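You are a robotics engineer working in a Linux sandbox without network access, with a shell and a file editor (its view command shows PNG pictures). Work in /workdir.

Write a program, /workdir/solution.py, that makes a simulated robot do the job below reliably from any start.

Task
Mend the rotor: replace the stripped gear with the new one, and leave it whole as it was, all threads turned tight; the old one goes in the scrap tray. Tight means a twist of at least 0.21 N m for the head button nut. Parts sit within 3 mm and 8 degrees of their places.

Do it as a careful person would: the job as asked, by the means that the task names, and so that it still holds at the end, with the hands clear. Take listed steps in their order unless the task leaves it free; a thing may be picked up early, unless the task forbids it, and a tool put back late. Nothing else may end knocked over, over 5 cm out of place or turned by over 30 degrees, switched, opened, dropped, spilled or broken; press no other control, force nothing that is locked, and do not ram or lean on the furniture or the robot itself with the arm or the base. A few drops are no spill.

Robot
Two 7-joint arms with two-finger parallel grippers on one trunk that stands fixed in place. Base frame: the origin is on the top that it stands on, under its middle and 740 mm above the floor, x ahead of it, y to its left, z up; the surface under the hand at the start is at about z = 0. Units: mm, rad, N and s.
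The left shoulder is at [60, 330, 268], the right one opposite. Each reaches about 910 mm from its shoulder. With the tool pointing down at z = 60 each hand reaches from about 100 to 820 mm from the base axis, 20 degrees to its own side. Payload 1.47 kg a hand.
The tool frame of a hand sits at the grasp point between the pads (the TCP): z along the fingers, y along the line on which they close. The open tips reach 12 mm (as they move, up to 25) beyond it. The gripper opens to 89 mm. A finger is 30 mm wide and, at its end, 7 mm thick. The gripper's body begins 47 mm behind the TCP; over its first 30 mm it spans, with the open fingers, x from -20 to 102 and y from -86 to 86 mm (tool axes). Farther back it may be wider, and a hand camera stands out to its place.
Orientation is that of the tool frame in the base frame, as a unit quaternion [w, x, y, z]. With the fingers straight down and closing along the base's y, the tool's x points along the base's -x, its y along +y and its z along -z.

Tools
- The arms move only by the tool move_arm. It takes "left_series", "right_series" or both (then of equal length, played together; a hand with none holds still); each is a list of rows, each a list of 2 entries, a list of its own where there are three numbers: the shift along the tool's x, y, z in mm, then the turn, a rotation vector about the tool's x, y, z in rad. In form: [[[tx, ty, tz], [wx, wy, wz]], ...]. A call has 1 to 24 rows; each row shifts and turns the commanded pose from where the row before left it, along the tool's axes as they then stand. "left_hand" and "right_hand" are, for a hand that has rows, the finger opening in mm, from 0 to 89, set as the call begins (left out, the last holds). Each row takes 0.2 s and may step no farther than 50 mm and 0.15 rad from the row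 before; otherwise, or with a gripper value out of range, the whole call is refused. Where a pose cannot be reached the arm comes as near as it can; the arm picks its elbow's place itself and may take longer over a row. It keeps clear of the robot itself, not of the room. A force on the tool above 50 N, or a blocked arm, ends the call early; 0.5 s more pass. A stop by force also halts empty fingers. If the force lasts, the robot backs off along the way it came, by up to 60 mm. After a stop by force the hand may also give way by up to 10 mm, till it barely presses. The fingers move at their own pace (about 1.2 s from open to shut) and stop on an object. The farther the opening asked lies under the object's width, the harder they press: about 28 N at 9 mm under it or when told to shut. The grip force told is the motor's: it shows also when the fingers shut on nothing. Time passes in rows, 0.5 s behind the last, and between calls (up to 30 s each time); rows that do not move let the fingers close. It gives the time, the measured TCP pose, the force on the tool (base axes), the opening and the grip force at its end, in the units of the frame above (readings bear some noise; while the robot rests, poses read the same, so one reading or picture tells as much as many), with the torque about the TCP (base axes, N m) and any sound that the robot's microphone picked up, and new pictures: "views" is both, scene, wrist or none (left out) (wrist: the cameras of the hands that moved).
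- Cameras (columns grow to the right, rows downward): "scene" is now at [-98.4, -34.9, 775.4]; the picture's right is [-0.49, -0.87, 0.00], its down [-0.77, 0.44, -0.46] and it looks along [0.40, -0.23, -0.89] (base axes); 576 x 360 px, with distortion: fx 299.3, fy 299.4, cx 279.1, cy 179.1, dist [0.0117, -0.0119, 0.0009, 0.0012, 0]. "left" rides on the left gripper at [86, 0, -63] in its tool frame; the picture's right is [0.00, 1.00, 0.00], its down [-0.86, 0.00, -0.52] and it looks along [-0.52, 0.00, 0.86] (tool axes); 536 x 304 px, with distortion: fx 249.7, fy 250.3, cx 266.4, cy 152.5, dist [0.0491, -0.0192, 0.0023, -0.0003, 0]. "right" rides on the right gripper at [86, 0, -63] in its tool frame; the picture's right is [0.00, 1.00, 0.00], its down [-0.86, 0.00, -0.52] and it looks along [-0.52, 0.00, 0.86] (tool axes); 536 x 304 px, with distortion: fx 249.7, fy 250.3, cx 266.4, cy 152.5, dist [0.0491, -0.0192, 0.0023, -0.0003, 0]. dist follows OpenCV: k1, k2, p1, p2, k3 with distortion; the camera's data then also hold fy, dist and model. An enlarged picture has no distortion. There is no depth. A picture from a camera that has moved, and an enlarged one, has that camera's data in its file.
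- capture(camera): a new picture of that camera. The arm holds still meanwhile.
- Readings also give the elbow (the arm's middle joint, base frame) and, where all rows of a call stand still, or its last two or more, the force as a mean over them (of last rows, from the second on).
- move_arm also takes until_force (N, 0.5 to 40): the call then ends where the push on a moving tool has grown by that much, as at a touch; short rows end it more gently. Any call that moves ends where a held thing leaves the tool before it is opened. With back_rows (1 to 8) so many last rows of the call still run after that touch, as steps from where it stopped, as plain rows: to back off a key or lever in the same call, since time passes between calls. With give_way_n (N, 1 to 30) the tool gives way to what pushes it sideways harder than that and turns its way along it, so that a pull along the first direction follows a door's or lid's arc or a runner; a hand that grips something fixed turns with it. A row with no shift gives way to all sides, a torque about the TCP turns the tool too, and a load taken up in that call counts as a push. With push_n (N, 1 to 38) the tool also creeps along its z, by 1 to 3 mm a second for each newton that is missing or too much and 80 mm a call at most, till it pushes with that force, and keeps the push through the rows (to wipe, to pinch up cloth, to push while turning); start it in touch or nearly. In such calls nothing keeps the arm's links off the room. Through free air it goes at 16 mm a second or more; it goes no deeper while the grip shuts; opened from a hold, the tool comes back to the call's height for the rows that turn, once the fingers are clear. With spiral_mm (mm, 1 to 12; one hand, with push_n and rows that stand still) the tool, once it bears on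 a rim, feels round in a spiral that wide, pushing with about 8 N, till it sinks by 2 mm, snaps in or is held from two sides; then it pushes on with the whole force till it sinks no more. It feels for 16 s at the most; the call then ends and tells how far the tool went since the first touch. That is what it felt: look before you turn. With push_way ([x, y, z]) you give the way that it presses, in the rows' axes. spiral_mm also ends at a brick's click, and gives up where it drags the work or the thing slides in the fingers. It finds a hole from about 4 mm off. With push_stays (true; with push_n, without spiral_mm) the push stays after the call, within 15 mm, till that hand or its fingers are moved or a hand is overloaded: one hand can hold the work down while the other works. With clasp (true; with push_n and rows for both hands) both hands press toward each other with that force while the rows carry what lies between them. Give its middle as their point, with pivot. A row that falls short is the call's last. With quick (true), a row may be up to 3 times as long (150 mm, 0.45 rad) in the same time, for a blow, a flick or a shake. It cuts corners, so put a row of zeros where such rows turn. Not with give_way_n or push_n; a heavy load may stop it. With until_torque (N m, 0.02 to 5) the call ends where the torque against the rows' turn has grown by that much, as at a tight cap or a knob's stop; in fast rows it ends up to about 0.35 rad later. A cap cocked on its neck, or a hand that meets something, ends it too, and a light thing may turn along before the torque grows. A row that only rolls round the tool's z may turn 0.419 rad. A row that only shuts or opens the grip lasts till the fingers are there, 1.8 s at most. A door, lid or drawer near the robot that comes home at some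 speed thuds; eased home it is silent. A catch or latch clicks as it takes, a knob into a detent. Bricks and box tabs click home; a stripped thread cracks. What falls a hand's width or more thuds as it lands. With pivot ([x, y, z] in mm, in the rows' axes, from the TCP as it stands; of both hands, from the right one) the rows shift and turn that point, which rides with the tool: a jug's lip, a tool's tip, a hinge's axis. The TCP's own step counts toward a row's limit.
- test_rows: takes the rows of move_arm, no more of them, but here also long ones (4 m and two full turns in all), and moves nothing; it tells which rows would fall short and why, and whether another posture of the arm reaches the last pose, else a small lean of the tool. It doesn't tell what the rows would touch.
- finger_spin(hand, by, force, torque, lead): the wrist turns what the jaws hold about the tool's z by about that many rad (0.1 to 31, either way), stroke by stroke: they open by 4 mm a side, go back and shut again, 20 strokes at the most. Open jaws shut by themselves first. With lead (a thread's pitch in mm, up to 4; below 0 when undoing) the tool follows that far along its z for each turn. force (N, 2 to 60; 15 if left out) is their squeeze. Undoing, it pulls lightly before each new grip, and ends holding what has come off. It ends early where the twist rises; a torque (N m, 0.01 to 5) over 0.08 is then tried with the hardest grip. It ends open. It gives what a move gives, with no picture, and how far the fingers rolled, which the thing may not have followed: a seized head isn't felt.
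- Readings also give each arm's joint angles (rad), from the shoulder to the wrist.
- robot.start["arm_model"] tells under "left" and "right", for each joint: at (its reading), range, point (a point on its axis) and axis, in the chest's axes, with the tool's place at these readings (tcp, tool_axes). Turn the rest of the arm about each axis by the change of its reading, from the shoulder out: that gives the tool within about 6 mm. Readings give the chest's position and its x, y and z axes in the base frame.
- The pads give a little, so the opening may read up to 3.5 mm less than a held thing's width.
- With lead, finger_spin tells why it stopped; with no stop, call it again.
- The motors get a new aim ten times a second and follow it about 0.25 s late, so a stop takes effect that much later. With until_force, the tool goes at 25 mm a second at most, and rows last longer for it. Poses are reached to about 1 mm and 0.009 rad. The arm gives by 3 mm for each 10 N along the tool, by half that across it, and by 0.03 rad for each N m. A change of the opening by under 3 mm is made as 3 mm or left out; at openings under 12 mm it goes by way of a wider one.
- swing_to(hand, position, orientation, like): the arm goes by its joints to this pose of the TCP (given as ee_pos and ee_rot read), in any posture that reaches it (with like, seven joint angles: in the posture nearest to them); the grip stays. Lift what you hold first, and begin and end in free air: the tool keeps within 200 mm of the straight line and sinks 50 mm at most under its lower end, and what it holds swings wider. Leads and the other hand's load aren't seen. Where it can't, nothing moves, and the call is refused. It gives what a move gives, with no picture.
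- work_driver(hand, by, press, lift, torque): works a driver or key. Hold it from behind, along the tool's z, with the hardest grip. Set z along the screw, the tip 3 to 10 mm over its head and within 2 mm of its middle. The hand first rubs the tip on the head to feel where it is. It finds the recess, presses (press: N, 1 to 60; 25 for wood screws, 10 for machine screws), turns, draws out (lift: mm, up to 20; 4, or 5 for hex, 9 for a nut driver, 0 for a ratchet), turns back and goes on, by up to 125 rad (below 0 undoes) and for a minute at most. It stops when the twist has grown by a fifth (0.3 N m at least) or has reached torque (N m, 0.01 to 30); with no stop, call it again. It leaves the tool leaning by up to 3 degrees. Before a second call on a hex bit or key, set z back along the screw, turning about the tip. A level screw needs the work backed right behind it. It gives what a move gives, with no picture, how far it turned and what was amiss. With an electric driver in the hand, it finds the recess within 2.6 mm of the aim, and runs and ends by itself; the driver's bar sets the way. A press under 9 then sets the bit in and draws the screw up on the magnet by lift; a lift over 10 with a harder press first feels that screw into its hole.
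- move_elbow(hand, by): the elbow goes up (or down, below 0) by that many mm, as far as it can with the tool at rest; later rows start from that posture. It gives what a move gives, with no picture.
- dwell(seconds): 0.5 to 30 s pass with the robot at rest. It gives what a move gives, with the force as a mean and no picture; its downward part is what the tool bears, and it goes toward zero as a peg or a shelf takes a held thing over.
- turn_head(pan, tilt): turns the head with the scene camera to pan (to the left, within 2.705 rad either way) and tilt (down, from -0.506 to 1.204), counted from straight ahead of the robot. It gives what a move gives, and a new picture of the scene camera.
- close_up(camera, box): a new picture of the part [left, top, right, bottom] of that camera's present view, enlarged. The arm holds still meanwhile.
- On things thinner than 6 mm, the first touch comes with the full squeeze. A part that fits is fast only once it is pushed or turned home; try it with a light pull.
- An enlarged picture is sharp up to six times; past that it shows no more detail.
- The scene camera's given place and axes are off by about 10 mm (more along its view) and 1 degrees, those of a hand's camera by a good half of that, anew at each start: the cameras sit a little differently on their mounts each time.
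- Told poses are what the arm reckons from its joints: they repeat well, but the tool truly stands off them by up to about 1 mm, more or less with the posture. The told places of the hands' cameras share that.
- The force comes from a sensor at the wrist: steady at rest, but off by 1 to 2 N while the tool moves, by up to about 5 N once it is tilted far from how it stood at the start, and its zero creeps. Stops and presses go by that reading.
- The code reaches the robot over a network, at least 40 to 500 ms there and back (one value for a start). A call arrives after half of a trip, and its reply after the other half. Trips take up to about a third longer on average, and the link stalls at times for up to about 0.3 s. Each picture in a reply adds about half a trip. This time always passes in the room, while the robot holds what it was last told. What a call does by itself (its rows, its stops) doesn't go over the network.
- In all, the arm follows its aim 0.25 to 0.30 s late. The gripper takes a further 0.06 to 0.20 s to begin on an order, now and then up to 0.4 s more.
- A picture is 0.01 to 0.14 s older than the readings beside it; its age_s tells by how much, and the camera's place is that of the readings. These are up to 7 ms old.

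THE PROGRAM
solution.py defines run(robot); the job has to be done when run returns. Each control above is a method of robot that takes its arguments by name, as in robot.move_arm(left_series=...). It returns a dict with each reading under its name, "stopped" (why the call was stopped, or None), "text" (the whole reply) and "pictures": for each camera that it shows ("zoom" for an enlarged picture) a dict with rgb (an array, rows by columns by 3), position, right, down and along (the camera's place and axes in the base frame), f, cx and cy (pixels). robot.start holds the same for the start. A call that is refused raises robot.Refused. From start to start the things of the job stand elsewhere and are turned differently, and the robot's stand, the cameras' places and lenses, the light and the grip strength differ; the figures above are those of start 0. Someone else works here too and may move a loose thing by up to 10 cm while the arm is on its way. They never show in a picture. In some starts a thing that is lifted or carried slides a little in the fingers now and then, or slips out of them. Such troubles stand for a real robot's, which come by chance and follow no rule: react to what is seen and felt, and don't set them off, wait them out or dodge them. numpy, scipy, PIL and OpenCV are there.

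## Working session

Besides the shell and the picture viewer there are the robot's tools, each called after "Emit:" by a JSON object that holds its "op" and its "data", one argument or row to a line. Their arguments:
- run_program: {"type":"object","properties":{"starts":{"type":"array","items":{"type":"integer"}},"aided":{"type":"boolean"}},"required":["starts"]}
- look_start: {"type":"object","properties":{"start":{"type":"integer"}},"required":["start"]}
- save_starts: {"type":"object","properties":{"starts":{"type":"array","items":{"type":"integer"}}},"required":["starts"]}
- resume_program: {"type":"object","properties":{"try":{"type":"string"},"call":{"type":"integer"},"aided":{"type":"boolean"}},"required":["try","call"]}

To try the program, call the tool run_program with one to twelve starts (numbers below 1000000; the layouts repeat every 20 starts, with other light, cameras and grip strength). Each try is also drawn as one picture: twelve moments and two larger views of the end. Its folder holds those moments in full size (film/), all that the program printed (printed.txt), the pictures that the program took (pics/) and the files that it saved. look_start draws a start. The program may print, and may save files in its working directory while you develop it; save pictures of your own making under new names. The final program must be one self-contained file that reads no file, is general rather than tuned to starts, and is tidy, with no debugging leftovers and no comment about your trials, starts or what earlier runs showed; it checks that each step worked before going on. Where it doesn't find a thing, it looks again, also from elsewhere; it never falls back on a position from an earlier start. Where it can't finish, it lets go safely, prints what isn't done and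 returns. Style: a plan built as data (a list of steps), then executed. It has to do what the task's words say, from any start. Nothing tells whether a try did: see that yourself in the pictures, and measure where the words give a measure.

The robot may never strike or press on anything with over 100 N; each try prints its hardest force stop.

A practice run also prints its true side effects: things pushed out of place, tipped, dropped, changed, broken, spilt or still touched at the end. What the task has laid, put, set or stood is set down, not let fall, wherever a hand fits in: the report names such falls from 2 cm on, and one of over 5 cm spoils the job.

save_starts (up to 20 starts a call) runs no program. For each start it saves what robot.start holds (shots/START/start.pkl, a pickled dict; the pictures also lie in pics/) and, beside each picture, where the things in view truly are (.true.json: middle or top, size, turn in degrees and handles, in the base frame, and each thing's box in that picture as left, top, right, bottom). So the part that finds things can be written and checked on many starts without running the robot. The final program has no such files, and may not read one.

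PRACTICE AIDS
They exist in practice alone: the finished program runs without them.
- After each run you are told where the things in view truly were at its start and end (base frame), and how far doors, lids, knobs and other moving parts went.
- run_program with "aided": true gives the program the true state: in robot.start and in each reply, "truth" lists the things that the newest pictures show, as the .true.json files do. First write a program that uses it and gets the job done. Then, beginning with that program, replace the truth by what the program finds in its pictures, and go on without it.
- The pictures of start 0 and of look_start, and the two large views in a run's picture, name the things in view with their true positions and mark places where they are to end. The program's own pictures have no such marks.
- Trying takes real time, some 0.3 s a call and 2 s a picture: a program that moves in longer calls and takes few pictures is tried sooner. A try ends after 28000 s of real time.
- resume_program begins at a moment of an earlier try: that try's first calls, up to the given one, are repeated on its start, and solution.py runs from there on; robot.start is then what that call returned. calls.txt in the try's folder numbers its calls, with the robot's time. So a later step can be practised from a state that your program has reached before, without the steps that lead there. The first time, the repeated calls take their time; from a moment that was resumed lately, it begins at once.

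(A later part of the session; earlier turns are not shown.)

```bash
cd /workdir; cat src/f3_job.py; cat dev/hooks.py; cat dev/lg.sh; ls runs | tail -20
```

```text
# ---------------------------------------------------------------- the job

PITCH = 0.8
STROKE = 4.0
LEAD = PITCH * STROKE / (2 * np.pi)
THREAD = 5.0  # how far above its seat the nut rests before it is turned
TIGHT = 0.21
TIGHTEN_TO = 0.30
TRIES = 6


class Job(Handler):
    """The steps. Each can be begun again from wherever its part has got to."""

    def __init__(self, robot):
        super().__init__(robot)
        self.idle = Arm(robot, "left")

    def get_ready(self):
        idle, aside = self.idle, np.array([250.0, 540.0, 420.0])
        idle.move(at_height(idle.aim, max(idle.aim[2, 3], 400)))
        idle.move(frame(aside) @ pointing_down(idle.easy_heading(aside) + idle.wrist(idle.aim)))
        self.arm.unwind(self.lookout(*LOOKOUTS[0]))

    def survey(self):
        pictures = self.find_rotor(calibrate=True)
        for name in ("tray", "new gear"):
            pose = self.spot(name, pictures)
            if pose is None:
                self.search_for(name)
            else:
                self.loose[name] = pose
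        board = SHAPES["board"]
        self.board = best_of(board, likely_places(board, np.pi, [0], pictures, []), pictures, self.in_view())
        if self.board is None:
            raise Trouble("the board is nowhere to be seen")
        self.clutter = clutter_in(pictures, self.board, self.things())

    def nut_tool(self, rise, wrist):
        """The tool's pose on the nut, rise above its seat, with the wrist turned so far."""
        place = self.seat("nut")[:3, 3] + rise * UP
        return upright(*place, self.arm.easy_heading(place) + wrist) @ GRASPS["nut"][0].tools[0]

    def grip_nut(self, rise, wrist):
        """Take a fresh grip on the nut, coming down to it first if the hand is elsewhere."""
        grasp = GRASPS["nut"][0]
        if distance(self.arm.pose, self.nut_tool(rise, wrist)) > 12:
            self.over_mast("nut", inverse(self.seat("nut")) @ self.nut_tool(0, wrist), gap=grasp.width + WIDE)
            self.reach_down("nut", self.nut_tool(rise, wrist))
        else:
            self.arm.grip(grasp.width + 10)
            self.arm.roll(self.arm.wrist(self.arm.pose) - wrist)
            self.arm.move(self.nut_tool(rise, wrist))
        self.close_on("nut", grasp, fixed=True)

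    def nut_lifts(self):
        return not self.arm.feel(raised(self.arm.aim, 6), 4)

    def nut_rise(self):
        return min(self.stack["nut"][2, 3] - SEATS["nut"], THREAD)

    def unscrew(self, name):
        if name not in self.stack:
            return
        for stroke in range(20):
            rise = min(self.nut_rise() + stroke * LEAD, THREAD)
            self.grip_nut(rise, -STROKE / 2)
            self.arm.roll(-STROKE, -LEAD)
            if rise > 3 and self.nut_lifts() and self.arm.squeezing:
                self.held, self.hold = name, inverse(self.grasp.tools[0])
                del self.stack[name]
                return
        raise Trouble("the nut does not come off")

    def set_aside(self, name):
        self.get_hold(name)
        self.set_down(self.free_spot(name))

    def scrap(self, name):
        if not self.held:
            self.locate("tray")
        self.get_hold(name)
        room, tool = self.room("tray"), inverse(self.hold)
        hand = carry(tool, hand_points(self.grasp.width + WIDE))
        places = [turned(raised(self.loose["tray"], TRAY_FLOOR), turn) for turn in np.arange(24) * np.pi / 12]
        places = [pose for pose in places if self.arm.strain(pose @ tool) < 1]
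        if not places:
            raise Trouble("the tray is out of reach")
        merits = [min(room.around(carry(pose, hand)), 20) - abs(self.arm.wrist(pose @ tool)) for pose in places]
        self.set_down(places[np.argmax(merits)])
        if not self.scrapped(name):
            raise Trouble(f"the {name} is not in the tray")

    def scrapped(self, name):
        self.locate("tray")
        self.locate(name)
        return distance(self.loose[name], self.loose["tray"]) < 25 and lean_of(self.loose[name]) < 0.1

    def mount(self, name):
        self.take_properly(name)
        self.slide_on(name)
        if name == "new gear" and self.check_hold() and abs(yaw_between(self.carried(), self.stand)) > 0.04:
            self.arm.feel(raised(self.seat(name), self.above_seat() + 2) @ inverse(self.hold), 8)
            self.sink(name, 0)
        self.let_go()
        self.stack[name] = frame(SEATS[name] * UP)
        self.arm.move(raised(self.arm.aim, 20), step=10)
        self.arm.rise()
        if not self.sits_right(name):
            if not self.find_on_mast(name) or not self.on_its_seat(name, self.stand @ self.stack[name]):
                raise Trouble(f"the {name} does not sit right")

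    def start_thread(self, name):
        """Set the nut on the mast and turn it until it holds."""
        if name in self.stack:
            self.unscrew(name)
        self.take_properly(name)
        self.hold = turned(self.hold, self.arm.wrist(self.seat(name) @ inverse(self.hold)) - STROKE / 2)
        self.slide_on(name, rest=THREAD)
        for _ in range(3):
            self.arm.press([(0, 0, 0, 0, 0, STROKE / 10)] * 10, 3, until_torque=0.15)
            self.check_grip()
            if not self.nut_lifts():
                self.check_grip()
                self.held, self.stack[name] = None, frame((SEATS[name] + THREAD - LEAD) * UP)
                return
            self.arm.roll(self.arm.wrist(self.arm.pose) - STROKE / 2)
            self.sink(name, THREAD)
        raise Trouble("the nut does not catch its thread")

    def screw_down(self, name):
        if name not in self.stack:
            self.start_thread(name)
        for stroke in range(16):
            self.grip_nut(max(self.nut_rise() - stroke * LEAD, 0), STROKE / 2)
            if not self.arm.roll(STROKE, LEAD, until_torque=0.12):
                break
        self.let_go()
        self.arm.rise()
        if not self.find_on_mast(name):
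            raise Trouble("the nut is not on the mast")
        if self.nut_rise() > 2:
            self.start_thread(name)
            raise Trouble("the nut did not run down its thread")

    def tighten(self, name):
        for wrist in (1.0, 1.25, 0.9):
            self.grip_nut(0, wrist)
            twists, most = [], 0.0
            while len(twists) < 40 and most < TIGHTEN_TO:
                self.arm.play([(0, 0, 0, 0, 0, 0.035), STILL, STILL])
                twists.append(self.arm.twist)
                most = max(most, np.sum(twists[-4:]) / 4)
            if most > TIGHT + 0.04:
                self.let_go()
                self.arm.rise()
                print(f"The nut is tight at {most:.2f} N m.")
                return
        raise Trouble("the nut does not get tight")

    def inspect(self):
        views = self.rotor_views(self.stand, ((-0.5, 0.75), (0.7, 0.75)))
        if fit(self.rotor(), self.stand, views, (3, 3, 0.5, 0, 0, 0.03))[1] < 0.4:
            raise Trouble("the rotor does not look whole")
        if not self.scrapped("old gear"):
            self.scrap("old gear")

    def withdraw(self):
        self.arm.rise()
        self.arm.move(self.arm.within_reach(at_height(self.arm.aim, 330)), gap=89)

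    def recover(self, name=None):
        """After trouble: get the hand clear, then find out afresh where things are."""
        self.arm.play([STILL] * 4)
        if self.held and not self.arm.squeezing:
            self.loose[self.held], self.held = self.carried(), None
        if self.held and distance(self.carried(), at_height(self.stand, self.carried()[2, 3])) < 20:
            self.draw_off()
        elif self.arm.squeezing and not self.held:
            self.arm.grip(self.arm.gap + NARROW)
        self.arm.rise(step=20)
        if self.board is None:
            return
        if self.held in TIPS:
            self.leave()
        if name and not self.held and not self.find_on_mast(name):
            self.identify(name)
        self.look_round()
        self.stand_up(name)

    def attempt(self, action, *parts):
        """Do a step, beginning it again after trouble; true if it got done."""
        for tries in range(TRIES):
            try:
                if tries:
                    self.recover(*parts)
                getattr(self, action)(*parts)
                return True
            except (Trouble, self.arm.robot.Refused) as trouble:
                print(f"{' '.join([action, *parts])}: {trouble}")
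        return False

    def give_up(self):
        """Put down what is in the fingers and take the hand away."""
        try:
            if self.held:
                self.recover()
            if self.held:
                self.set_aside(self.held)
        except (Trouble, self.arm.robot.Refused):
            self.arm.feel(at_height(self.arm.aim, 20), 3)
        if self.arm.squeezing:
            self.arm.grip(self.arm.gap + NARROW)
        self.held = None
        self.attempt("withdraw")


PLAN = [
    ("get_ready",),
    ("survey",),
    ("unscrew", "nut"),
    ("set_aside", "nut"),
    ("set_aside", "hub"),
    ("set_aside", "driver"),
    ("set_aside", "swashplate"),
    ("set_aside", "bridge"),
    ("set_aside", "collar"),
    ("scrap", "old gear"),
    ("mount", "new gear"),
    ("mount", "collar"),
    ("mount", "bridge"),
    ("mount", "swashplate"),
    ("mount", "driver"),
    ("mount", "hub"),
    ("start_thread", "nut"),
    ("screw_down", "nut"),
    ("tighten", "nut"),
    ("inspect",),
    ("withdraw",),
]


def run(robot):
    job = Job(robot)
    for number, step in enumerate(PLAN):
        if not job.attempt(*step):
            job.give_up()
            print("Not done: " + "; ".join(" ".join(step) for step in PLAN[number:-1]) + ".")
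            return
    print("The rotor is mended.")


# ======================================================== DEV HOOKS (logging only)
import pickle as _pk, time as _tm, traceback as _tb
np.set_printoptions(suppress=True, linewidth=250)
_N = {'head button nut':'nut','rotor hub':'hub','swash driver':'driver','swashplate':'swashplate','bearing bridge':'bridge','shaft collar':'collar','stripped gear':'old gear','new gear':'new gear','scrap tray':'tray','mast stand':'stand','tail drive gear':'tail'}
_OFF = {'bridge':12.5,'swashplate':12}
class _S: truth={}; fresh=set(); n=0; t=0; depth=0; pics=0; job=None; raw={}; label=[]; cpu=_tm.process_time()
_f = open('log.txt','w',buffering=1)
def _log(*a): print(' '*_S.depth+' '.join(str(x) for x in a), file=_f)
def _show(T): return np.r_[T[:3,3],np.degrees(yaw_of(T)),np.degrees(lean_of(T))].round(1)
def _truth(rep):
    ts=rep.get('truth')
    if ts is None: return
    ts=ts['things'] if isinstance(ts,dict) else ts
    _S.fresh=set(); ch=[]
    for t in ts:
        if t['name'] in _N:
            n=_N[t['name']]; T=upright(*t['centre'][:2],t['foot_top_z'][0],np.radians(t['yaw']))@frame((0,-_OFF.get(n,0),0))
            old=_S.raw.get(n); _S.fresh.add(n)
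            if old is None or np.abs(np.subtract(old['centre'],t['centre'])).max()>1.5 or abs(old['tilt']-t['tilt'])>1.5 or (n!='nut' and abs(old['yaw']-t['yaw'])>1.5):
                ch.append(f"{n} {_show(T)[:4]} tilt {t['tilt']}"); _S.raw[n]=t
            _S.truth[n]=T
    if ch: _log('      ~', '; '.join(ch))
class _Proxy:
    def __init__(s,r): s.r=r; s.start=r.start; s.Refused=r.Refused; _truth(r.start)
    def __getattr__(s,name):
        def call(**kw):
            cpu=_tm.process_time()-_S.cpu
            try: rep=getattr(s.r,name)(**kw)
            except s.r.Refused as e: _log('REFUSED',name,e); raise
            _S.n+=1; _S.t=rep.get('time',_S.t)
            opts={k:(round(v,2) if isinstance(v,float) else v) for k,v in kw.items() if 'series' not in k and k not in('push_way','box','position','orientation','like')}
            if 'right_ee_pos' in rep and name!='close_up':
                h='left' if 'left_series' in kw else 'right'
                rows=np.array(kw.get(h+'_series',[[[0]*3]*2]))
                _log(f"#{_S.n} t{_S.t} {name[:5]}{'L' if h=='left' else ''} n{len(rows)} d{rows[:,0].sum(0).round(1)} w{rows[:,1].sum(0).round(2)} {opts or ''} p{rep[h+'_ee_pos']} F{rep[h+'_contact_force']} Mz{rep[h+'_moment'][2]} gap{rep[h+'_finger_gap']}/{rep[h+'_grasp_force']} q{np.round(rep[h+'_joint angles'],1).tolist()}".replace(', ',','), ('cpu%.1f'%cpu if cpu>1 else ''), 'STOP '+str(rep['stopped']) if rep['stopped'] else '')
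                known=('time','right joints allow','left joints allow','left_','right_','chest','head pan','truth','stopped')
                extra=[l for l in rep['text'].split('\n') if l and not l.startswith(known)]
                if extra: _log('      !',' | '.join(extra)[:400])
            else: _log(f"#{_S.n} t{_S.t} {name}", ('cpu%.1f'%cpu if cpu>1 else ''))
            _truth(rep); j=_S.job
            if j is not None and j.held and j.held in _S.fresh and 'right_ee_pos' in rep and name!='close_up':
                w,x,y,z=rep['right_ee_rot']; T=frame(rep['right_ee_pos'],Rotation.from_quat([x,y,z,w]).as_rotvec()); E=T@j.hold; G=_S.truth[j.held]
                d=T[:3,:3].T@(G[:3,3]-E[:3,3]); tl=_S.raw[j.held]['tilt']-np.degrees(lean_of(E)); dy=np.degrees(wrap(yaw_of(G)-yaw_of(E),2*np.pi if j.held=='swashplate' else PERIODS[j.held] or 1e-6))
                if np.abs(d).max()>2.4 or abs(tl)>2.4 or abs(dy)>2.4: _log('      DRIFT',j.held,d.round(1),'tilt %.0f yaw %.0f'%(tl,dy))
            _S.cpu=_tm.process_time()
            return rep
        return call
def _err(n,T):
    if ' on its' in n: b=n.split(' on its')[0]; return f"true {_S.raw[b]['centre']} {_S.raw[b]['yaw']} tilt {_S.raw[b]['tilt']}" if b in _S.raw else ''
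    if n not in _S.truth: return ''
    G=_S.truth[n]; return f"err {(T[:3,3]-G[:3,3]).round(1)} {np.degrees(wrap(yaw_of(T)-yaw_of(G),2*np.pi if n=='swashplate' else PERIODS[n] or 1e-6)):.1f}{'' if n in _S.fresh else ' (stale)'}"
def _fmt(x):
    if isinstance(x,np.ndarray): return _show(x) if x.shape==(4,4) else x.round(2) if x.size<8 else 'arr'
    if isinstance(x,(list,tuple)): return '('+','.join(str(_fmt(y)) for y in x[:4])+')'
    if isinstance(x,Grasp): return f'G{x.width}{"" if x.proper else "x"}'
    if isinstance(x,float): return round(x,2)
    if isinstance(x,(str,int,bool,np.bool_)) or x is None: return x
    return type(x).__name__
def _wrap(cls,name):
    f=getattr(cls,name)
    def g(s,*a,**k):
        _S.job=s; _log('>',name,*[_fmt(x) for x in a if not isinstance(x,list)]); _S.depth+=1; _S.label.append(name)
        try: r=f(s,*a,**k)
        except Exception as e:
            _log('RAISED',repr(e)); raise
        finally: _S.depth-=1; _S.label.pop()
        n=a[0] if a and isinstance(a[0],str) else None; more=''
        if name=='find_rotor': more=f"{_show(s.stand)} {_err('stand',s.stand)} mount {s.eye.lens.mount.round(3)}"
        elif n in s.loose and name in('locate','search_for','still_there'): more=f"{_show(s.loose[n])} {_err(n,s.loose[n])}"
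        elif name=='identify': more=' '.join(f"{k} {_show(v)} {_err(k,v)} T{_S.raw.get(n,{}).get('tilt')}" for k,v in s.loose.items() if k.startswith(n))
        elif name=='find_on_mast' and r: more=f"{_show(s.stack[n])} {_err(n,s.stand@s.stack[n])}"
        elif s.held: more=f"held {s.held} {_show(s.arm.pose@s.hold)} {_err(s.held,s.arm.pose@s.hold)}"
        if r is not None or more: _log('<',name,'' if r is None else _fmt(r),more)
        return r
    setattr(cls,name,g)
for _c in (Bench,Handler,Job):
  for _n,_v in list(vars(_c).items()):
    if callable(_v) and not _n.startswith('_') and _n not in('seat','rotor','things','in_view','room','usual_tool','overviews','above_seat','look_at','rotor_views','nut_tool','grip_nut','nut_rise','carried','attempt','check_grip','close_on','on_its_seat','serves','ranked_grasps','floor_under','load','reaches','close_views','lookout','look_from'): _wrap(_c,_n)
_take=Eye.take
def _t(s,points):
    p=_take(s,points); _S.pics+=1; j=_S.job; cpu=_tm.process_time()
    _log(f"   pic {_S.pics}")
    _pk.dump(dict(rgb=np.uint8(np.clip(p.rgb+.5,0,255)),focal=p.focal,centre=p.centre,told=p.told,tool=p.tool,gap=p.gap,mount=s.lens.mount,gains=s.lens.gains,truth=dict(_S.truth),raw=dict(_S.raw),fresh=_S.fresh,label=list(_S.label),call=_S.n,
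        state={k:getattr(j,k) for k in('stand','board','stack','loose','held','hold')}),open('p%03d.pkl'%_S.pics,'wb'))
    return p
Eye.take=_t
_fit=fit
def fit(solids,guess,pictures,*a,**k):
    pose,agree=_fit(solids,guess,pictures,*a,**k); d=inverse(guess)@pose
    _log(f"   fit {len(solids)}s/{len(pictures)}p agree {agree:.2f} d{d[:3,3].round(1)} w{np.degrees(turn_of(d)).round(1)} -> {_show(pose)}")
    return pose,agree
_sup=support
def support(solids,pose,*a):
    r=_sup(solids,pose,*a); _log('   support',[k for k,v in SHAPES.items() if v is solids],round(r),_show(pose)); return r
_run=run
def run(robot):
    try: _run(_Proxy(robot))
    except Exception:
        _log(_tb.format_exc()); print(_tb.format_exc()[-600:])
    _log('END t',_S.t); print('t',_S.t,'calls',_S.n,'pics',_S.pics)
#!/bin/bash
# lg.sh run from-regex nlines : compact log
awk -v p="$2" '$0~p{f=1} f' runs/$1/log.txt | grep -v '^ *pic' | grep -v '! right joints allow' | sed 's/^ *//; s/  */ /g; s/\[ /[/g; s/ \]/]/g; s/-0\. /0 /g; s/\. / /g; s/\.\]/]/g; s/move_ //; s/w\[-\?0 -\?0 -\?0\] //' | cut -c1-${4:-200} | head -${3:-60}
035_start11
036_start11
037_start11
038_start16
038_start17
038_start22
038_start5
038_start6
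038_start60
038_start61
038_start63
038_start64
038_start67
038_start72
038_start9
039_start17
040_start12
040_start61
040_start63
040_start67
```

```bash
cd /workdir; cat runs/040_start63/printed.txt; echo; dev/lg.sh 040_start63 "> start_thread" 130 230
```

```text
driver 1: driver on its side 90
driver 2: driver on its back 180
driver end: driver 0
swashplate 1: swashplate on its side 90
swashplate 2: swashplate on its back 180
tumble swashplate stopped in row 19 (right hand): the held thing left the tool; the commanded pose is now the measured one
collar 1: collar on its side 90
collar 2: collar 0
collar end: collar 0
nut 1: nut on its side 90
nut 2: nut on its back 180
nut end: nut 0
screw_down nut: the nut did not run down its thread
The nut is tight at 0.30 N m.
The rotor is mended.
t 2139.8 calls 1286 pics 263

> start_thread nut
> take_properly nut
> get_hold nut
> pick_up nut
> locate nut
#1007 t1650.2 n16 d[90.5 105.6 44] w[-0.27 0.12 2.03] p[433.4,-170.9,236.1] F[0.5,-0.5,-0.7] Mz0.02 gap35.5/0.2 q[0.2,-0.3,0.3,2.4,-0.1,1.0,0.9] 
! hardest press of base, trunk or arm so far: 50 N
#1008 t1650.2 close_up 
#1009 t1653.5 n13 d[-4.1 -53.1 -0.8] w[0.34 0 -1.77] p[405.4,-116.7,236.5] F[0.5,-1.0,-0.1] Mz0.01 gap35.5/0.1 q[0.6,-0.3,-0.1,2.4,0.1,1.0,-1.0] 
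! hardest press of base, trunk or arm so far: 50 N
#1010 t1653.5 close_up 
> spot nut [1 9 17 25 33 41 49] ([397.52 -155.61 9],70)
fit 3s/2p agree 0.91 d[0.9 0.4 -7.3] w[0 0 -0.1] -> [396.9 -155.6 9.7 -0.1 0]
fit 3s/2p agree 0.17 d[4.1 -4 -0.2] w[0 0 -0.2] -> [406.1 -158 40.8 -0.2 0]
< spot [396.9 -155.6 9.7 149.9 0] 
> settled nut [396.9 -155.6 9.7 149.9 0]
fit 3s/2p agree 0.90 d[0.3 0.1 -0.4] w[0.2 -1.8 -0] -> [396.6 -155.5 9.3 149.9 1.9]
fit 3s/2p agree 0.90 d[0.3 0 0] w[-0.2 -2 -0] -> [396.3 -155.3 9.3 149.9 3.8]
fit 3s/2p agree 0.90 d[-0.5 0 0.2] -> [396.8 -155.6 9.2 149.9 0]
< settled [396.8 -155.6 9 149.9 0] 
< locate [396.8 -155.6 9 149.9 0] err [-0.2 -0.6 0] 0.0
> best_grasp nut
#1011 t1653.5 test_rows cpu1.1
< best_grasp ([396.8 -155.6 9 -105.1 0],G32,[396.8 -155.6 38.4 74.9 180],46.0) 
#1012 t1655.8 n2 d[-38.1 0.3 -9.7] w[-0.01 -0.19 0.07] {'right_hand': 46.0} p[396.8,-155.8,239.9] F[0.3,-0.4,0.2] Mz0.0 gap45.6/0.0 q[0.6,-0.3,-0.1,2.3,-0.0,1.1,-0.8] 
! hardest press of base, trunk or arm so far: 50 N
#1013 t1657.2 n4 d[0 0 156.6] {'right_hand': 46.0} p[396.7,-155.7,83.2] F[0.4,-0.8,-0.2] Mz0.01 gap45.6/0.0 q[0.6,-0.0,-0.1,2.6,-0.0,0.6,-0.8] 
! hardest press of base, trunk or arm so far: 50 N
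> still_there nut
#1014 t1657.2 close_up 
fit 3s/1p agree 0.98 d[0.4 -0.9 -0] -> [396.9 -154.6 9 149.9 0]
< still_there True [396.8 -155.6 9 149.9 0] err [-0.2 -0.6 0] 0.0
> reach_down nut [396.8 -155.6 38.4 74.9 180]
#1015 t1659.7 n2 d[0 0 45] {'until_force': 5} p[396.5,-155.5,38.5] F[0.4,-0.6,-0.1] Mz0.01 gap45.6/0.1 q[0.5,0.1,-0.1,2.6,0.0,0.5,-0.8] 
! hardest press of base, trunk or arm so far: 50 N
> still_there nut
#1016 t1659.7 close_up 
fit 3s/1p agree 1.00 d[0.3 -1.2 0.3] w[0 0 -0.3] -> [397.1 -154.4 9.3 149.6 0]
< still_there True [396.8 -155.6 9 149.9 0] err [-0.2 -0.6 0] 0.0
#1017 t1661.2 n1 d[0 0 0] {'right_hand': 21.0} p[396.4,-155.3,38.8] F[0.2,-0.7,0.9] Mz0.01 gap30.8/26.4 q[0.5,0.1,-0.1,2.6,0.0,0.5,-0.8] 
! hardest press of base, trunk or arm so far: 50 N
#1018 t1662.2 n2 d[0 0 -20] p[396.3,-155.3,58.7] F[0.8,-0.6,-0.6] Mz0.0 gap30.8/26.4 q[0.5,0.0,-0.1,2.6,0.0,0.5,-0.8] 
! hardest press of base, trunk or arm so far: 50 N
~ nut [397 -155 29 -30] tilt 1
< pick_up held nut [396.3 -155.5 28.9 -105 0.2] err [-0.7 -0.5 -0.1] 0.0
< get_hold held nut [396.3 -155.5 28.9 -105 0.2] err [-0.7 -0.5 -0.1] 0.0
< take_properly held nut [396.3 -155.5 28.9 -105 0.2] err [-0.7 -0.5 -0.1] 0.0
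> slide_on nut
> over_mast nut [-0.1 -0.1 29.8 -135.3 180]
> carry_to [267.5 -180.7 240 150.3 180]
#1019 t1666.1 n15 d[17.7 -121.5 -181.5] w[0 0 -1.32] p[267.9,-181.2,240.1] F[0.5,-0.6,-0.6] Mz0.0 gap30.8/26.9 q[0.8,-0.8,-0.2,2.7,-0.1,1.3,-1.9] 
! hardest press of base, trunk or arm so far: 50 N
~ nut [268 -181 210 46] tilt 1
< carry_to held nut [268.1 -181.3 210.3 -74.1 0] err [0.1 -0.3 0.3] 0.0
> rotor_in_place
#1020 t1666.1 close_up 
fit 42s/1p agree 0.68 d[3.2 -2.3 -0.2] w[0 0 -0.5] -> [266.3 -184.5 8.4 -74.8 0]
< rotor_in_place True held nut [268.1 -181.3 210.3 -74.1 0] err [0.1 -0.3 0.3] 0.0
< over_mast held nut [268.1 -181.3 210.3 -74.1 0] err [0.1 -0.3 0.3] 0.0
> check_hold
#1021 t1666.1 close_up 
fit 3s/1p agree 0.95 d[-0.3 -0.2 -0.6] -> [267.8 -181.1 209.7 -74.1 0]
< check_hold True held nut [268.1 -181.3 210.3 -74.1 0] err [0.1 -0.3 0.3] 0.0
#1022 t1667.3 n1 d[0 0 34.6] p[267.6,-180.3,206.0] F[0.3,-0.9,-0.1] Mz0.0 gap30.8/27.0 q[0.8,-0.8,-0.2,2.7,-0.1,1.2,-1.9] 
! hardest press of base, trunk or arm so far: 50 N
~ nut [267 -180 176 45] tilt 1
> sink nut 5.0
#1023 t1668.7 n10 d[0 0 26.6] {'until_force': 4} p[268.3,-180.2,195.5] F[0.1,-1.0,0.6] Mz0.01 gap30.8/26.6 q[0.8,-0.8,-0.2,2.8,-0.1,1.1,-1.9] STOP stopped in row 2 (right hand): the force on the tool changed by as much as was aske
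! hardest press of base, trunk or arm so far: 50 N
~ nut [268 -180 166 45] tilt 1
#1024 t1674.6 n4 d[0 0 0] {'push_n': 4,'spiral_mm': 4} p[267.2,-184.4,189.4] F[0.5,-1.0,0.3] Mz0.01 gap30.8/26.1 q[0.8,-0.8,-0.2,2.8,-0.1,1.1,-1.9] STOP stopped in row 4 (right hand): it sank and bears again, or is held from two s
! the right tool went since the first touch: [-1.4, -3.8, -6.2] | hardest press of base, trunk or arm so far: 50 N
~ nut [267 -184 160 45] tilt 0
< sink True held nut [267.4 -184.7 159.6 -74.3 0.4] err [0.4 -0.7 -0.4] -0.0
< slide_on held nut [267.4 -184.7 159.6 -74.3 0.4] err [0.4 -0.7 -0.4] -0.0
#1025 t1677.5 n10 d[0 0 0] w[0 0 4] {'push_n': 3,'until_torque': 0.15} p[266.7,-184.2,188.7] F[-0.1,-1.4,3.9] Mz0.04 gap30.8/26.8 q[-0.1,-0.9,0.6,2.8,0.5,1.3,1.5] 
! hardest press of base, trunk or arm so far: 50 N
> nut_lifts
#1026 t1678.4 n1 d[0 0 -6] {'until_force': 4} p[266.7,-184.2,188.7] F[0.5,-0.7,0.3] Mz-0.02 gap30.8/26.8 q[-0.1,-0.9,0.6,2.8,0.5,1.3,1.5] STOP stopped in row 1 (right hand): the force on the tool changed by as much as was asked; t
! hardest press of base, trunk or arm so far: 50 N
< nut_lifts False held nut [266.6 -184 158.9 56.2 0.1] err [-0.4 0 -0.1] 0.0
> screw_down nut
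#1027 t1679.7 n1 d[0 0 0] {'right_hand': 42.0} p[266.7,-184.2,188.7] F[0.2,-0.7,0.1] Mz0.01 gap42.0/0.1 q[-0.1,-0.9,0.6,2.8,0.5,1.3,1.5] 
! hardest press of base, trunk or arm so far: 50 N
#1028 t1682.3 n10 d[0 0 0] w[0 0 -3.99] p[267.1,-184.6,187.9] F[0.1,-0.4,-0.1] Mz0.0 gap42.0/0.1 q[0.8,-0.8,-0.2,2.8,-0.2,1.1,-1.8] 
! hardest press of base, trunk or arm so far: 50 N
#1029 t1683.0 n1 d[0.9 3.4 0.2] w[0 0 -0.01] p[268.3,-181.5,187.9] F[0.1,-0.8,-0.2] Mz0.01 gap42.0/0.0 q[0.9,-0.8,-0.2,2.8,-0.2,1.1,-1.9] 
! hardest press of base, trunk or arm so far: 50 N
#1030 t1685.9 n8 d[0 0 0] {'give_way_n': 2,'right_hand': 21.0} p[266.7,-184.0,187.7] F[0.9,-0.6,-0.1] Mz0.01 gap31.9/26.9 q[0.9,-0.8,-0.2,2.8,-0.2,1.1,-1.9] 
! hardest press of base, trunk or arm so far: 50 N
#1031 t1688.7 n10 d[0 0 0.5] w[0 0 4] {'until_torque': 0.12} p[267.1,-184.4,187.4] F[0.1,-4.6,-0.4] Mz0.04 gap31.9/26.7 q[-0.1,-0.9,0.6,2.8,0.5,1.2,1.6] 
! hardest press of base, trunk or arm so far: 50 N
#1032 t1689.8 n1 d[0 0 0] {'right_hand': 42.0} p[267.4,-184.0,187.8] F[0.6,-0.8,-0.3] Mz0.01 gap42.0/0.1 q[-0.1,-0.9,0.6,2.8,0.5,1.2,1.5] 
! hardest press of base, trunk or arm so far: 50 N
#1033 t1692.4 n10 d[0 0 0] w[0 0 -3.99] p[267.1,-184.0,188.0] F[0.5,-1.1,-0.5] Mz0.0 gap42.0/0.1 q[0.9,-0.8,-0.2,2.8,-0.2,1.1,-1.8] 
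! hardest press of base, trunk or arm so far: 50 N
#1034 t1693.2 n1 d[0.8 3.3 -0.8] w[-0.01 0 -0.01] p[268.6,-180.3,189.1] F[0.6,-0.5,-0.3] Mz0.01 gap42.0/0.0 q[0.9,-0.8,-0.2,2.8,-0.2,1.1,-1.8] 
! hardest press of base, trunk or arm so far: 50 N
#1035 t1694.0 n1 d[0 -0.1 0.3] p[268.2,-180.4,187.8] F[0.5,-0.9,-0.2] Mz0.01 gap42.0/0.1 q[0.9,-0.8,-0.2,2.8,-0.2,1.1,-1.8] 
! hardest press of base, trunk or arm so far: 50 N
#1036 t1696.6 n8 d[0 0 0] {'give_way_n': 2,'right_hand': 21.0} p[266.4,-183.8,188.5] F[0.8,-1.1,-0.1] Mz0.0 gap31.6/27.5 q[0.9,-0.8,-0.2,2.8,-0.2,1.1,-1.8] 
! hardest press of base, trunk or arm so far: 50 N
#1037 t1699.6 n10 d[0 0 0.5] w[0 0 4] {'until_torque': 0.12} p[267.0,-184.5,188.1] F[-0.5,-4.9,1.6] Mz0.03 gap31.6/28.0 q[-0.1,-0.9,0.6,2.8,0.5,1.2,1.6] 
! hardest press of base, trunk or arm so far: 50 N
~ nut [267 -184 158 78] tilt 0
#1038 t1701.2 n1 d[0 0 0] {'right_hand': 42.0} p[267.0,-184.5,188.1] F[0.4,-0.5,-0.1] Mz0.01 gap41.5/0.1 q[-0.1,-0.9,0.6,2.8,0.5,1.2,1.6] 
! hardest press of base, trunk or arm so far: 50 N
#1039 t1703.8 n10 d[0 0 0] w[0 0 -4] p[266.4,-183.8,189.1] F[0.6,-0.7,-0.6] Mz0.0 gap41.5/0.0 q[0.9,-0.8,-0.2,2.8,-0.2,1.1,-1.8] 
! hardest press of base, trunk or arm so far: 50 N
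#1040 t1704.6 n1 d[0.5 3.3 0.8] w[-0.01 0.01 -0] p[268.1,-180.7,187.5] F[0.7,-0.6,-0.2] Mz0.0 gap41.5/0.0 q[0.9,-0.8,-0.2,2.8,-0.2,1.1,-1.8] 
! hardest press of base, trunk or arm so far: 50 N
#1041 t1707.2 n8 d[0 0 0] {'give_way_n': 2,'right_hand': 21.0} p[266.0,-183.2,187.1] F[0.3,-3.7,0.0] Mz0.02 gap30.8/26.3 q[0.9,-0.8,-0.2,2.8,-0.2,1.1,-1.8] 
! hardest press of base, trunk or arm so far: 50 N
#1042 t1709.8 n10 d[0 0 0.5] w[0 0 4] {'until_torque': 0.12} p[267.3,-185.4,186.8] F[3.3,-9.3,-0.2] Mz0.04 gap30.8/26.7 q[-0.0,-0.9,0.6,2.8,0.5,1.2,1.6] 
! hardest press of base, trunk or arm so far: 50 N
#1043 t1711.5 n1 d[0 0 0] {'right_hand': 42.0} p[267.3,-185.4,186.7] F[0.5,-0.6,-0.5] Mz0.01 gap42.0/0.0 q[-0.0,-0.9,0.6,2.8,0.5,1.2,1.6] 
! hardest press of base, trunk or arm so far: 50 N
#1044 t1714.0 n10 d[0 0 0] w[0 0 -4] p[266.4,-183.3,187.7] F[0.6,-0.7,-0.3] Mz0.0 gap42.0/0.0 q[0.9,-0.8,-0.2,2.8,-0.2,1.1,-1.8] 
! hardest press of base, trunk or arm so far: 50 N
#1045 t1714.8 n1 d[0.9 3.6 -0.1] w[-0.01 0 -0] p[267.5,-179.3,187.3] F[0.3,-0.8,0.1] Mz0.01 gap42.0/0.1 q[0.9,-0.8,-0.2,2.8,-0.2,1.1,-1.8] 
! hardest press of base, trunk or arm so far: 50 N
#1046 t1715.6 n1 d[0 -0.4 0] p[267.6,-179.4,187.5] F[0.1,-0.8,0.0] Mz0.01 gap42.0/0.0 q[0.9,-0.8,-0.2,2.8,-0.2,1.1,-1.8] 
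! hardest press of base, trunk or arm so far: 50 N
#1047 t1718.6 n8 d[0 0 0] {'give_way_n': 2,'right_hand': 21.0} p[265.6,-183.3,187.0] F[-1.3,1.0,-0.4] Mz0.0 gap31.9/27.0 q[0.9,-0.8,-0.2,2.8,-0.2,1.1,-1.8] 
! hardest press of base, trunk or arm so far: 50 N
#1048 t1721.6 n10 d[0 0 0.5] w[0 0 4] {'until_torque': 0.12} p[267.1,-185.4,186.7] F[4.7,-8.6,-0.3] Mz0.04 gap31.9/26.9 q[-0.0,-0.9,0.6,2.8,0.5,1.2,1.6] 
! hardest press of base, trunk or arm so far: 50 N
#1049 t1723.0 n1 d[0 0 0] {'right_hand': 42.0} p[267.2,-185.3,186.8] F[0.6,-0.8,-0.4] Mz0.01 gap42.0/0.0 q[-0.0,-0.9,0.6,2.8,0.5,1.2,1.6] 
! hardest press of base, trunk or arm so far: 50 N
#1050 t1725.6 n10 d[0 0 0] w[0 0 -3.99] p[266.5,-183.3,188.0] F[0.8,-0.5,-0.2] Mz0.0 gap42.0/0.1 q[0.9,-0.8,-0.3,2.8,-0.2,1.1,-1.8] 
```

```bash
cd /workdir; cat runs/040_start61/printed.txt; cat dev/x_tip.py; grep -E "^ *(< identify|RAISED|> stand_up|> leave)" runs/040_start61/log.txt | cut -c1-220 | head -60
```

```text
driver 1: driver on its side 90
driver 2: driver on its back 180
driver end: driver 0
swashplate 1: swashplate on its back 179
swashplate end: swashplate 0
collar 1: collar on its side 90
collar 2: collar 0
collar end: collar 0
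nut 1: nut on its side 90
nut 2: nut on its back 180
tumble nut the nut does not come to stand upright
The nut is tight at 0.35 N m.
The rotor is mended.
t 2198.2 calls 1372 pics 303

# ---- dev experiment: tumble each part on purpose, then stand it up
def _lie(j,name): return next(k for k in [name,*LIES.get(name,[])] if k in j.loose)
def tumble(j,name):
    fw={'nut':(Grasp(32,4.8,dip=32),[(0,90,0),(0,-90,0)]),'driver':(Grasp(31,4.8,dip=32),[(0,90,0),(0,-90,0)]),'collar':(Grasp(21,4.8,dip=32),[(0,90,0),(0,-90,0)]),
        'hub':(Grasp(18,6,lean=15,along=33),[(70,0,0),(-70,0,0)]),'swashplate':(Grasp(44,5,90,dip=32),[(90,0,0),(-90,0,0)])}
    old=GRASPS[name]; GRASPS[name]=[fw[name][0]]+[Grasp(old[0].width,4,fw[name][0].width==44 and 90,proper=False)]; TIPS[name]=fw[name][1]
    try: j.take_properly(name); j.tilt_hold(); j.leave()
    finally: GRASPS[name]=old; del TIPS[name]
    j.identify(name); lie=_lie(j,name); print(name,'1:',lie,_S.raw[name]['tilt'])
    if lie.endswith('side'):
        TIPS[lie]=[(50,0,0)]
        try: j.take_properly(lie); j.tilt_hold(); j.leave()
        finally: TIPS[lie]=[(-50,0,0)]
        j.identify(name); print(name,'2:',_lie(j,name),_S.raw[name]['tilt'])
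    j.stand_up(name); print(name,'end:',_lie(j,name),_S.raw[name]['tilt'])
def _tumble(j,name):
    try: tumble(j,name)
    except Trouble as e:
        print('tumble',name,e); j.recover(name)
        if j.held: j.set_aside(j.held)
Job.tumble=_tumble
PLAN[:]=PLAN[:6]+[('tumble','driver'),PLAN[6],('tumble','swashplate'),PLAN[7],PLAN[8],('tumble','collar'),('tumble','nut')]+PLAN[9:]
TRIES=3
> leave
< identify  driver on its side [282.5  25.5   9.   97.2   0. ] true [281.0, 26.0, 23.0] 98.0 tilt 90 T90
> leave
< identify  driver on its back [190.3 -87.5   9.   26.1   0. ] true [190.0, -87.0, 16.0] -154.0 tilt 180 T180
> stand_up driver
 > leave
 < identify  driver [322.6  63.2   9.   13.3   0. ] err [-0.4  0.2  0. ] -0.7 T0
> leave
< identify  swashplate on its back [ 384.1 -281.     9.     0.4    0. ] true [381.0, -269.0, 21.0] -168.0 tilt 179 T179
> stand_up swashplate
 > leave
 < identify  swashplate on its side [ 258.7   20.4    9.  -135.4    0. ] true [256.0, 16.0, 42.0] -135.0 tilt 90 T90
 > leave
 < identify  swashplate [194.6 -80.6   9.  -64.1   0. ] err [0.2 0.1 0. ] -2.1 T0
> leave
< identify  collar on its side [ 400.2 -196.1    9.   163.4    0. ] true [400.0, -196.0, 19.0] 164.0 tilt 90 T90
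> leave
< identify  collar [ 298.5 -286.8    9.  -104.7    0. ] err [0.5 0.2 0. ] -0.0 T0
> stand_up collar
> leave
< identify  nut on its side [ 394.9 -203.3    9.   -14.9    0. ] true [395.0, -203.0, 24.0] 165.0 tilt 90 T90
> leave
< identify  nut on its back [ 380.6 -293.6    9.    -0.9    0. ] true [381.0, -294.0, 17.0] 0.0 tilt 180 T180
> stand_up nut
 > leave
 < identify  nut on its side [ 395.2 -202.     9.   -15.4    0. ] true [395.0, -203.0, 24.0] -15.0 tilt 90 T90
 > leave
 < identify  nut on its back [ 273.2  163.1    9.  -105.     0. ] true [273.0, 163.0, 17.0] -105.0 tilt 180 T180
 > leave
 < identify  nut on its side [ 396.5 -201.4    9.   -13.7    0. ] true [396.0, -203.0, 24.0] -15.0 tilt 90 T90
 > leave
 < identify  nut on its back [ 274.7  160.5    9.  -104.8    0. ] true [275.0, 161.0, 17.0] 163.0 tilt 180 T180
 > leave
 < identify  nut on its side [ 397.5 -201.8    9.   -15.1    0. ] true [397.0, -203.0, 25.0] 166.0 tilt 90 T90
 > leave
 < identify  nut on its back [ 269.1  164.5    9.  -104.9    0. ] true [269.0, 164.0, 17.0] 74.0 tilt 180 T180
 RAISED Trouble('the nut does not come to stand upright')
 < identify  nut on its back [ 269.3  164.6    9.  -104.8    0. ] true [269.0, 164.0, 17.0] 74.0 tilt 180 T180
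 > stand_up nut
  > leave
  < identify  nut on its side [ 397.  -204.1    9.   164.3    0. ] true [397.0, -204.0, 24.0] 165.0 tilt 90 T90
  > leave
  < identify  nut [ 277.1  158.9    9.  -105.1    0. ] err [ 0.1 -0.1  0. ] 0.0 T0
```

```bash
cd /workdir; grep -n "hardest press" runs/040_start63/log.txt | head -2; N=$(grep -n "hardest press" runs/040_start63/log.txt | head -1 | cut -d: -f1); sed -n "$((N-25)),$((N+12))p" runs/040_start63/log.txt | sed 's/^ *//; s/  */ /g' | cut -c1-260; echo; grep -n "stand \[" runs/040_start63/log.txt | cut -c1-200
```

```text
1355:         ! the right forearm leant on something, up to 48 N | hardest press of base, trunk or arm so far: 48 N
1358:         ! the right forearm leant on something, up to 50 N | hardest press of base, trunk or arm so far: 50 N
#433 t709.9 close_up 
pic 92
fit 4s/1p agree 0.65 d[-1.8 0.9 -0.9] w[-0. 0. 0.1] -> [372.5 34.6 11.8 -86.3 29.4]
< still_there True [371.4 32.7 12.2 -86.4 29.4] true [362.0, 44.0, 21.0] -158.0 tilt 152
#434 t711.4 move_ n1 d[0. 0. 0.] w[0. 0. 0.] {'right_hand': 33.0} p[356.4,36.1,45.9] F[0.7,-0.6,0.4] Mz0.02 gap43.9/27.5 q[0.7,0.5,0.3,1.9,-0.5,1.1,0.6] 
#435 t712.4 move_ n2 d[ -3.8 7.4 -18.2] w[-0. -0. -0.] p[356.2,36.1,66.1] F[0.9,-0.8,-0.7] Mz0.0 gap43.9/27.2 q[0.7,0.5,0.3,1.9,-0.5,1.1,0.6] 
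~ swashplate [ 357.5 55.1 16. -158. ] tilt 152
< pick_up held swashplate on its back [ 371.4 32.4 32.5 -127.1 29.3] true [362.0, 44.0, 42.0] -158.0 tilt 152
< get_hold held swashplate on its back [ 371.4 32.4 32.5 -127.1 29.3] true [362.0, 44.0, 42.0] -158.0 tilt 152
< take_properly held swashplate on its back [ 371.4 32.4 32.5 -127.1 29.3] true [362.0, 44.0, 42.0] -158.0 tilt 152
> tilt_hold
< tilt_hold held swashplate on its back [353.2 15.8 35.6 180. 71.3] true [362.0, 44.0, 42.0] -158.0 tilt 152
> leave
> free_spot swashplate on its back
#436 t712.4 test_rows cpu1.1
< free_spot [276. 92. 9. -60. 0.] held swashplate on its back [353.2 15.8 35.6 180. 71.3] true [362.0, 44.0, 42.0] -158.0 tilt 152
> carry_to [288.6 70.3 78.8 120. 122.1]
#437 t714.4 move_ n1 d[0 0 0] w[0 0 0] {'hand': 'right','by': 200} p[356.3,36.1,65.9] F[0.8,-0.9,-0.8] Mz0.01 gap43.9/28.0 q[0.7,0.5,0.3,1.9,-0.5,1.1,0.6] 
! right hand out of reach, approached as far as the arm can: row 1
#438 t720.2 move_ n24 d[ -7. -51.2 -18.4] w[ 0.74 1.35 -0.89] p[294.2,67.9,81.0] F[-0.6,-0.6,0.3] Mz-0.09 gap43.9/27.9 q[-0.6,0.9,1.3,2.6,0.1,0.1,-1.6] 
~ swashplate [ 267.9 95.7 43. -144. ] tilt 97
#439 t721.6 move_ n4 d[ 0.9 -3.7 5.3] w[ 0.11 0.1 -0.05] p[289.1,70.4,78.6] F[-0.8,-1.2,0.6] Mz-0.15 gap43.9/27.9 q[-0.6,1.1,1.3,2.5,0.1,0.3,-1.7] 
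~ swashplate [ 261.5 96.1 43. -147. ] tilt 91
< carry_to held swashplate on its back [276.5 92.3 51.9 -60. 0.3] true [268.0, 86.0, 79.0] -147.0 tilt 91
#440 t724.1 move_ n2 d[-40.7 -0. 25.5] w[ 0. -0. 0.] {'until_force': 3} p[294.5,73.8,37.4] F[-1.0,-0.8,0.4] Mz-0.15 gap43.9/28.0 q[-0.6,1.1,1.2,2.5,0.0,0.2,-1.8] 
! the right forearm leant on something, up to 48 N | hardest press of base, trunk or arm so far: 48 N
~ bridge [ 268.9 -180.2 75. -75. ] tilt 7; swashplate [ 267.5 99.1 2. -147. ] tilt 92
#441 t725.5 move_ n1 d[0. 0. 0.] w[0. 0. 0.] {'right_hand': 48.0} p[293.8,73.8,37.1] F[-0.9,-0.9,0.9] Mz-0.16 gap48.0/0.1 q[-0.6,1.1,1.2,2.4,0.0,0.2,-1.8] 
! the right forearm leant on something, up to 50 N | hardest press of base, trunk or arm so far: 50 N
~ swashplate [ 269.8 100.3 0. -149. ] tilt 90
#442 t727.7 move_ n8 d[ 0. 0. -30.] w[-0. -0. 0.] p[301.7,48.3,47.4] F[-1.0,-0.8,0.5] Mz-0.15 gap48.0/0.0 q[-0.7,1.1,1.2,2.5,0.0,0.3,-1.8] 
! the right forearm leant on something, up to 47 N | hardest press of base, trunk or arm so far: 50 N
~ stand [ 268. -184. 9. -76.] tilt 0; tail [ 268. -184. 35. -76.] tilt 0; bridge [ 267.9 -185. 79. -76. ] tilt 0; swashplate [258.4 67.3 -4. 27. ] tilt 90; old gear [ 268. -184. 43. -76.] tilt 0
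#443 t728.7 move_ n2 d[ 3.5 4.7 -1.3] w[-0. 0. -0.] p[305.4,50.9,50.2] F[-1.2,-0.8,0.5] Mz-0.17 gap48.0/0.0 q[-0.6,1.1,1.2,2.5,0.0,0.3,-1.8] 
! hardest press of base, trunk or arm so far: 50 N
> identify swashplate
#444 t730.3 move_ n5 d[ 159.9 2.5 -100.2] w[-0. -0. 0.] p[306.1,52.8,239.0] F[-0.8,-1.1,0.6] Mz-0.15 gap48.0/0.1 q[-1.0,0.9,1.8,2.4,0.2,0.6,-1.5] 
! hardest press of base, trunk or arm so far: 50 N

1:      ~ stand [ 268. -181.    9.  -75.] tilt 0; tail [ 268. -181.   35.  -75.] tilt 0; new gear [154.  25.   9.  33.] tilt 0; bridge [ 267.9 -180.2   79.   -75. ] tilt 0; swashplate [ 267.4 -181.1  
1362:         ~ stand [ 268. -184.    9.  -76.] tilt 0; tail [ 268. -184.   35.  -76.] tilt 0; bridge [ 267.9 -185.    79.   -76. ] tilt 0; swashplate [258.4  67.3  -4.   27. ] tilt 90; old gear [ 268
3885:         ~ stand [ 268. -182.    9.  -75.] tilt 0; tail [ 268. -182.   35.  -72.] tilt 0; new gear [ 268. -182.   43.  -13.] tilt 0; bridge [ 266.9 -182.2   79.   -75. ] tilt 0; swashplate [ 267.
```

```bash
cd /workdir; dev/lg.sh 040_start63 "> screw_down" 400 200 | grep -v "hardest press" | grep -E "until_torque|~|RAISED|find_on|^>" | head -60; echo; grep -E "support|< identify" runs/040_start61/log.txt | tail -32 | cut -c1-150
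```

```text
> screw_down nut
#1031 t1688.7 n10 d[0 0 0.5] w[0 0 4] {'until_torque': 0.12} p[267.1,-184.4,187.4] F[0.1,-4.6,-0.4] Mz0.04 gap31.9/26.7 q[-0.1,-0.9,0.6,2.8,0.5,1.2,1.6] 
#1037 t1699.6 n10 d[0 0 0.5] w[0 0 4] {'until_torque': 0.12} p[267.0,-184.5,188.1] F[-0.5,-4.9,1.6] Mz0.03 gap31.6/28.0 q[-0.1,-0.9,0.6,2.8,0.5,1.2,1.6] 
~ nut [267 -184 158 78] tilt 0
#1042 t1709.8 n10 d[0 0 0.5] w[0 0 4] {'until_torque': 0.12} p[267.3,-185.4,186.8] F[3.3,-9.3,-0.2] Mz0.04 gap30.8/26.7 q[-0.0,-0.9,0.6,2.8,0.5,1.2,1.6] 
#1048 t1721.6 n10 d[0 0 0.5] w[0 0 4] {'until_torque': 0.12} p[267.1,-185.4,186.7] F[4.7,-8.6,-0.3] Mz0.04 gap31.9/26.9 q[-0.0,-0.9,0.6,2.8,0.5,1.2,1.6] 
#1053 t1732.4 n10 d[0 0 0.5] w[0 0 4] {'until_torque': 0.12} p[266.6,-183.7,186.8] F[3.8,-4.7,-0.3] Mz0.03 gap31.2/26.2 q[-0.0,-0.9,0.6,2.8,0.5,1.2,1.6] 
#1058 t1743.2 n10 d[0 0 0.5] w[0 0 4] {'until_torque': 0.12} p[266.7,-184.8,185.3] F[1.7,-6.9,-0.2] Mz0.04 gap31.6/25.6 q[-0.0,-0.9,0.6,2.8,0.5,1.2,1.6] 
~ nut [267 -184 156 -119] tilt 0
#1063 t1754.0 n10 d[0 0 0.5] w[0 0 4] {'until_torque': 0.12} p[267.0,-184.7,185.2] F[1.9,-5.9,-0.4] Mz0.04 gap31.9/27.5 q[-0.0,-0.9,0.6,2.8,0.5,1.2,1.6] 
#1069 t1765.4 n10 d[0 0 0.5] w[0 0 4] {'until_torque': 0.12} p[267.0,-184.6,185.3] F[1.1,-8.9,0.0] Mz0.04 gap31.2/25.2 q[-0.0,-0.9,0.6,2.8,0.5,1.2,1.6] 
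~ bridge [265.9 -184 79 -76] tilt 0
#1075 t1776.5 n10 d[0 0 0.5] w[0 0 4] {'until_torque': 0.12} p[268.1,-183.0,185.1] F[0.4,0.0,-0.1] Mz-0.1 gap31.2/26.1 q[0.4,-0.8,0.2,2.8,0.1,1.1,-0.1] STOP stopped in row 7 (right hand): the torque g
> let_go
> find_on_mast nut
< find_on_mast True [0 0 148.1 0 0] err [0.6 3.2 1.7] 0.0
> start_thread nut
> unscrew nut
> over_mast nut [0 0 29.4 -4.5 180]
> rotor_in_place
> reach_down nut [267.6 -180.8 186.2 -78.9 180]
~ stand [268 -182 9 -75] tilt 0; tail [268 -182 35 -72] tilt 0; new gear [268 -182 43 -13] tilt 0; bridge [266.9 -182.2 79 -75] tilt 0; swashplate [267.5 -182.3 93 -74] tilt 0; driver [267 -182 117 -7
> nut_lifts
> nut_lifts
> nut_lifts
> nut_lifts
> nut_lifts
~ nut [268 -182 159 67] tilt 0
> nut_lifts
> nut_lifts
> nut_lifts
~ nut [265 -180 166 166] tilt 0
> take_properly nut
> free_spot nut
> set_down [378 164 9 -120 0]
> carry_to [378 164 81.4 60 180]
~ nut [367 130 53 85] tilt 1
~ nut [378 167 55 76] tilt 1
~ nut [379 166 53 76] tilt 1
> check_hold
~ nut [379 166 9 76] tilt 1
> let_go
> still_there nut
> get_hold nut
> pick_up nut
> locate nut
> spot nut [1 9 17 25 33 41 49] ([378.14 165.06 9],70)
> settled nut [378.8 166.1 9.9 -120 0]
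> best_grasp nut
> still_there nut
> reach_down nut [378.7 165.9 38.4 60 180]
> still_there nut
~ nut [379 166 29 75] tilt 0
> slide_on nut
> over_mast nut [0.1 0.1 29 -135.4 179.9]
> carry_to [267.8 -180.9 240 150.3 179.9]
~ nut [267 -180 193 166] tilt 1
~ nut [268 -180 211 165] tilt 1
> rotor_in_place
> check_hold

    support ['nut on its side'] 14905 [ 394.8 -203.6    9.   165.5    0. ]
< identify  nut on its side [ 394.9 -203.3    9.   -14.9    0. ] true [395.0, -203.0, 24.0] 165.0 tilt 90 T90
    support ['nut'] 23139 [ 380.7 -293.6    9.  -105.1    0. ]
    support ['nut on its back'] 25330 [ 380.6 -293.6    9.    -0.9    0. ]
< identify  nut on its back [ 380.6 -293.6    9.    -0.9    0. ] true [381.0, -294.0, 17.0] 0.0 tilt 180 T180
     support ['nut on its side'] 15113 [ 395.1 -202.6    9.   164.6    0. ]
     support ['nut on its side'] 15160 [ 395.2 -202.     9.   -15.4    0. ]
 < identify  nut on its side [ 395.2 -202.     9.   -15.4    0. ] true [395.0, -203.0, 24.0] -15.0 tilt 90 T90
     support ['nut'] 24310 [ 273.2  163.1    9.  -105.2    0. ]
     support ['nut on its back'] 26675 [ 273.2  163.1    9.  -105.     0. ]
 < identify  nut on its back [ 273.2  163.1    9.  -105.     0. ] true [273.0, 163.0, 17.0] -105.0 tilt 180 T180
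     support ['nut on its side'] 15272 [ 396.4 -202.     9.   166.1    0. ]
     support ['nut on its side'] 15278 [ 396.5 -201.4    9.   -13.7    0. ]
 < identify  nut on its side [ 396.5 -201.4    9.   -13.7    0. ] true [396.0, -203.0, 24.0] -15.0 tilt 90 T90
     support ['nut'] 24272 [ 274.7  160.6    9.  -105.1    0. ]
     support ['nut on its back'] 26953 [ 274.7  160.5    9.  -104.8    0. ]
 < identify  nut on its back [ 274.7  160.5    9.  -104.8    0. ] true [275.0, 161.0, 17.0] 163.0 tilt 180 T180
     support ['nut on its side'] 14896 [ 397.4 -202.2    9.   164.9    0. ]
     support ['nut on its side'] 15198 [ 397.5 -201.8    9.   -15.1    0. ]
 < identify  nut on its side [ 397.5 -201.8    9.   -15.1    0. ] true [397.0, -203.0, 25.0] 166.0 tilt 90 T90
     support ['nut'] 24656 [ 269.1  164.5    9.  -105.1    0. ]
     support ['nut on its back'] 27244 [ 269.1  164.5    9.  -104.9    0. ]
 < identify  nut on its back [ 269.1  164.5    9.  -104.9    0. ] true [269.0, 164.0, 17.0] 74.0 tilt 180 T180
     support ['nut'] 24633 [ 269.3  164.6    9.  -105.1    0. ]
     support ['nut on its back'] 27294 [ 269.3  164.6    9.  -104.8    0. ]
 < identify  nut on its back [ 269.3  164.6    9.  -104.8    0. ] true [269.0, 164.0, 17.0] 74.0 tilt 180 T180
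      support ['nut on its side'] 15335 [ 397.  -204.1    9.   164.3    0. ]
      support ['nut on its side'] 15267 [ 397.2 -203.6    9.   -16.     0. ]
  < identify  nut on its side [ 397.  -204.1    9.   164.3    0. ] true [397.0, -204.0, 24.0] 165.0 tilt 90 T90
      support ['nut'] 22937 [ 277.1  158.9    9.  -105.1    0. ]
      support ['nut on its back'] 19687 [ 277.1  158.9    9.  -105.     0. ]
  < identify  nut [ 277.1  158.9    9.  -105.1    0. ] err [ 0.1 -0.1  0. ] 0.0 T0
```

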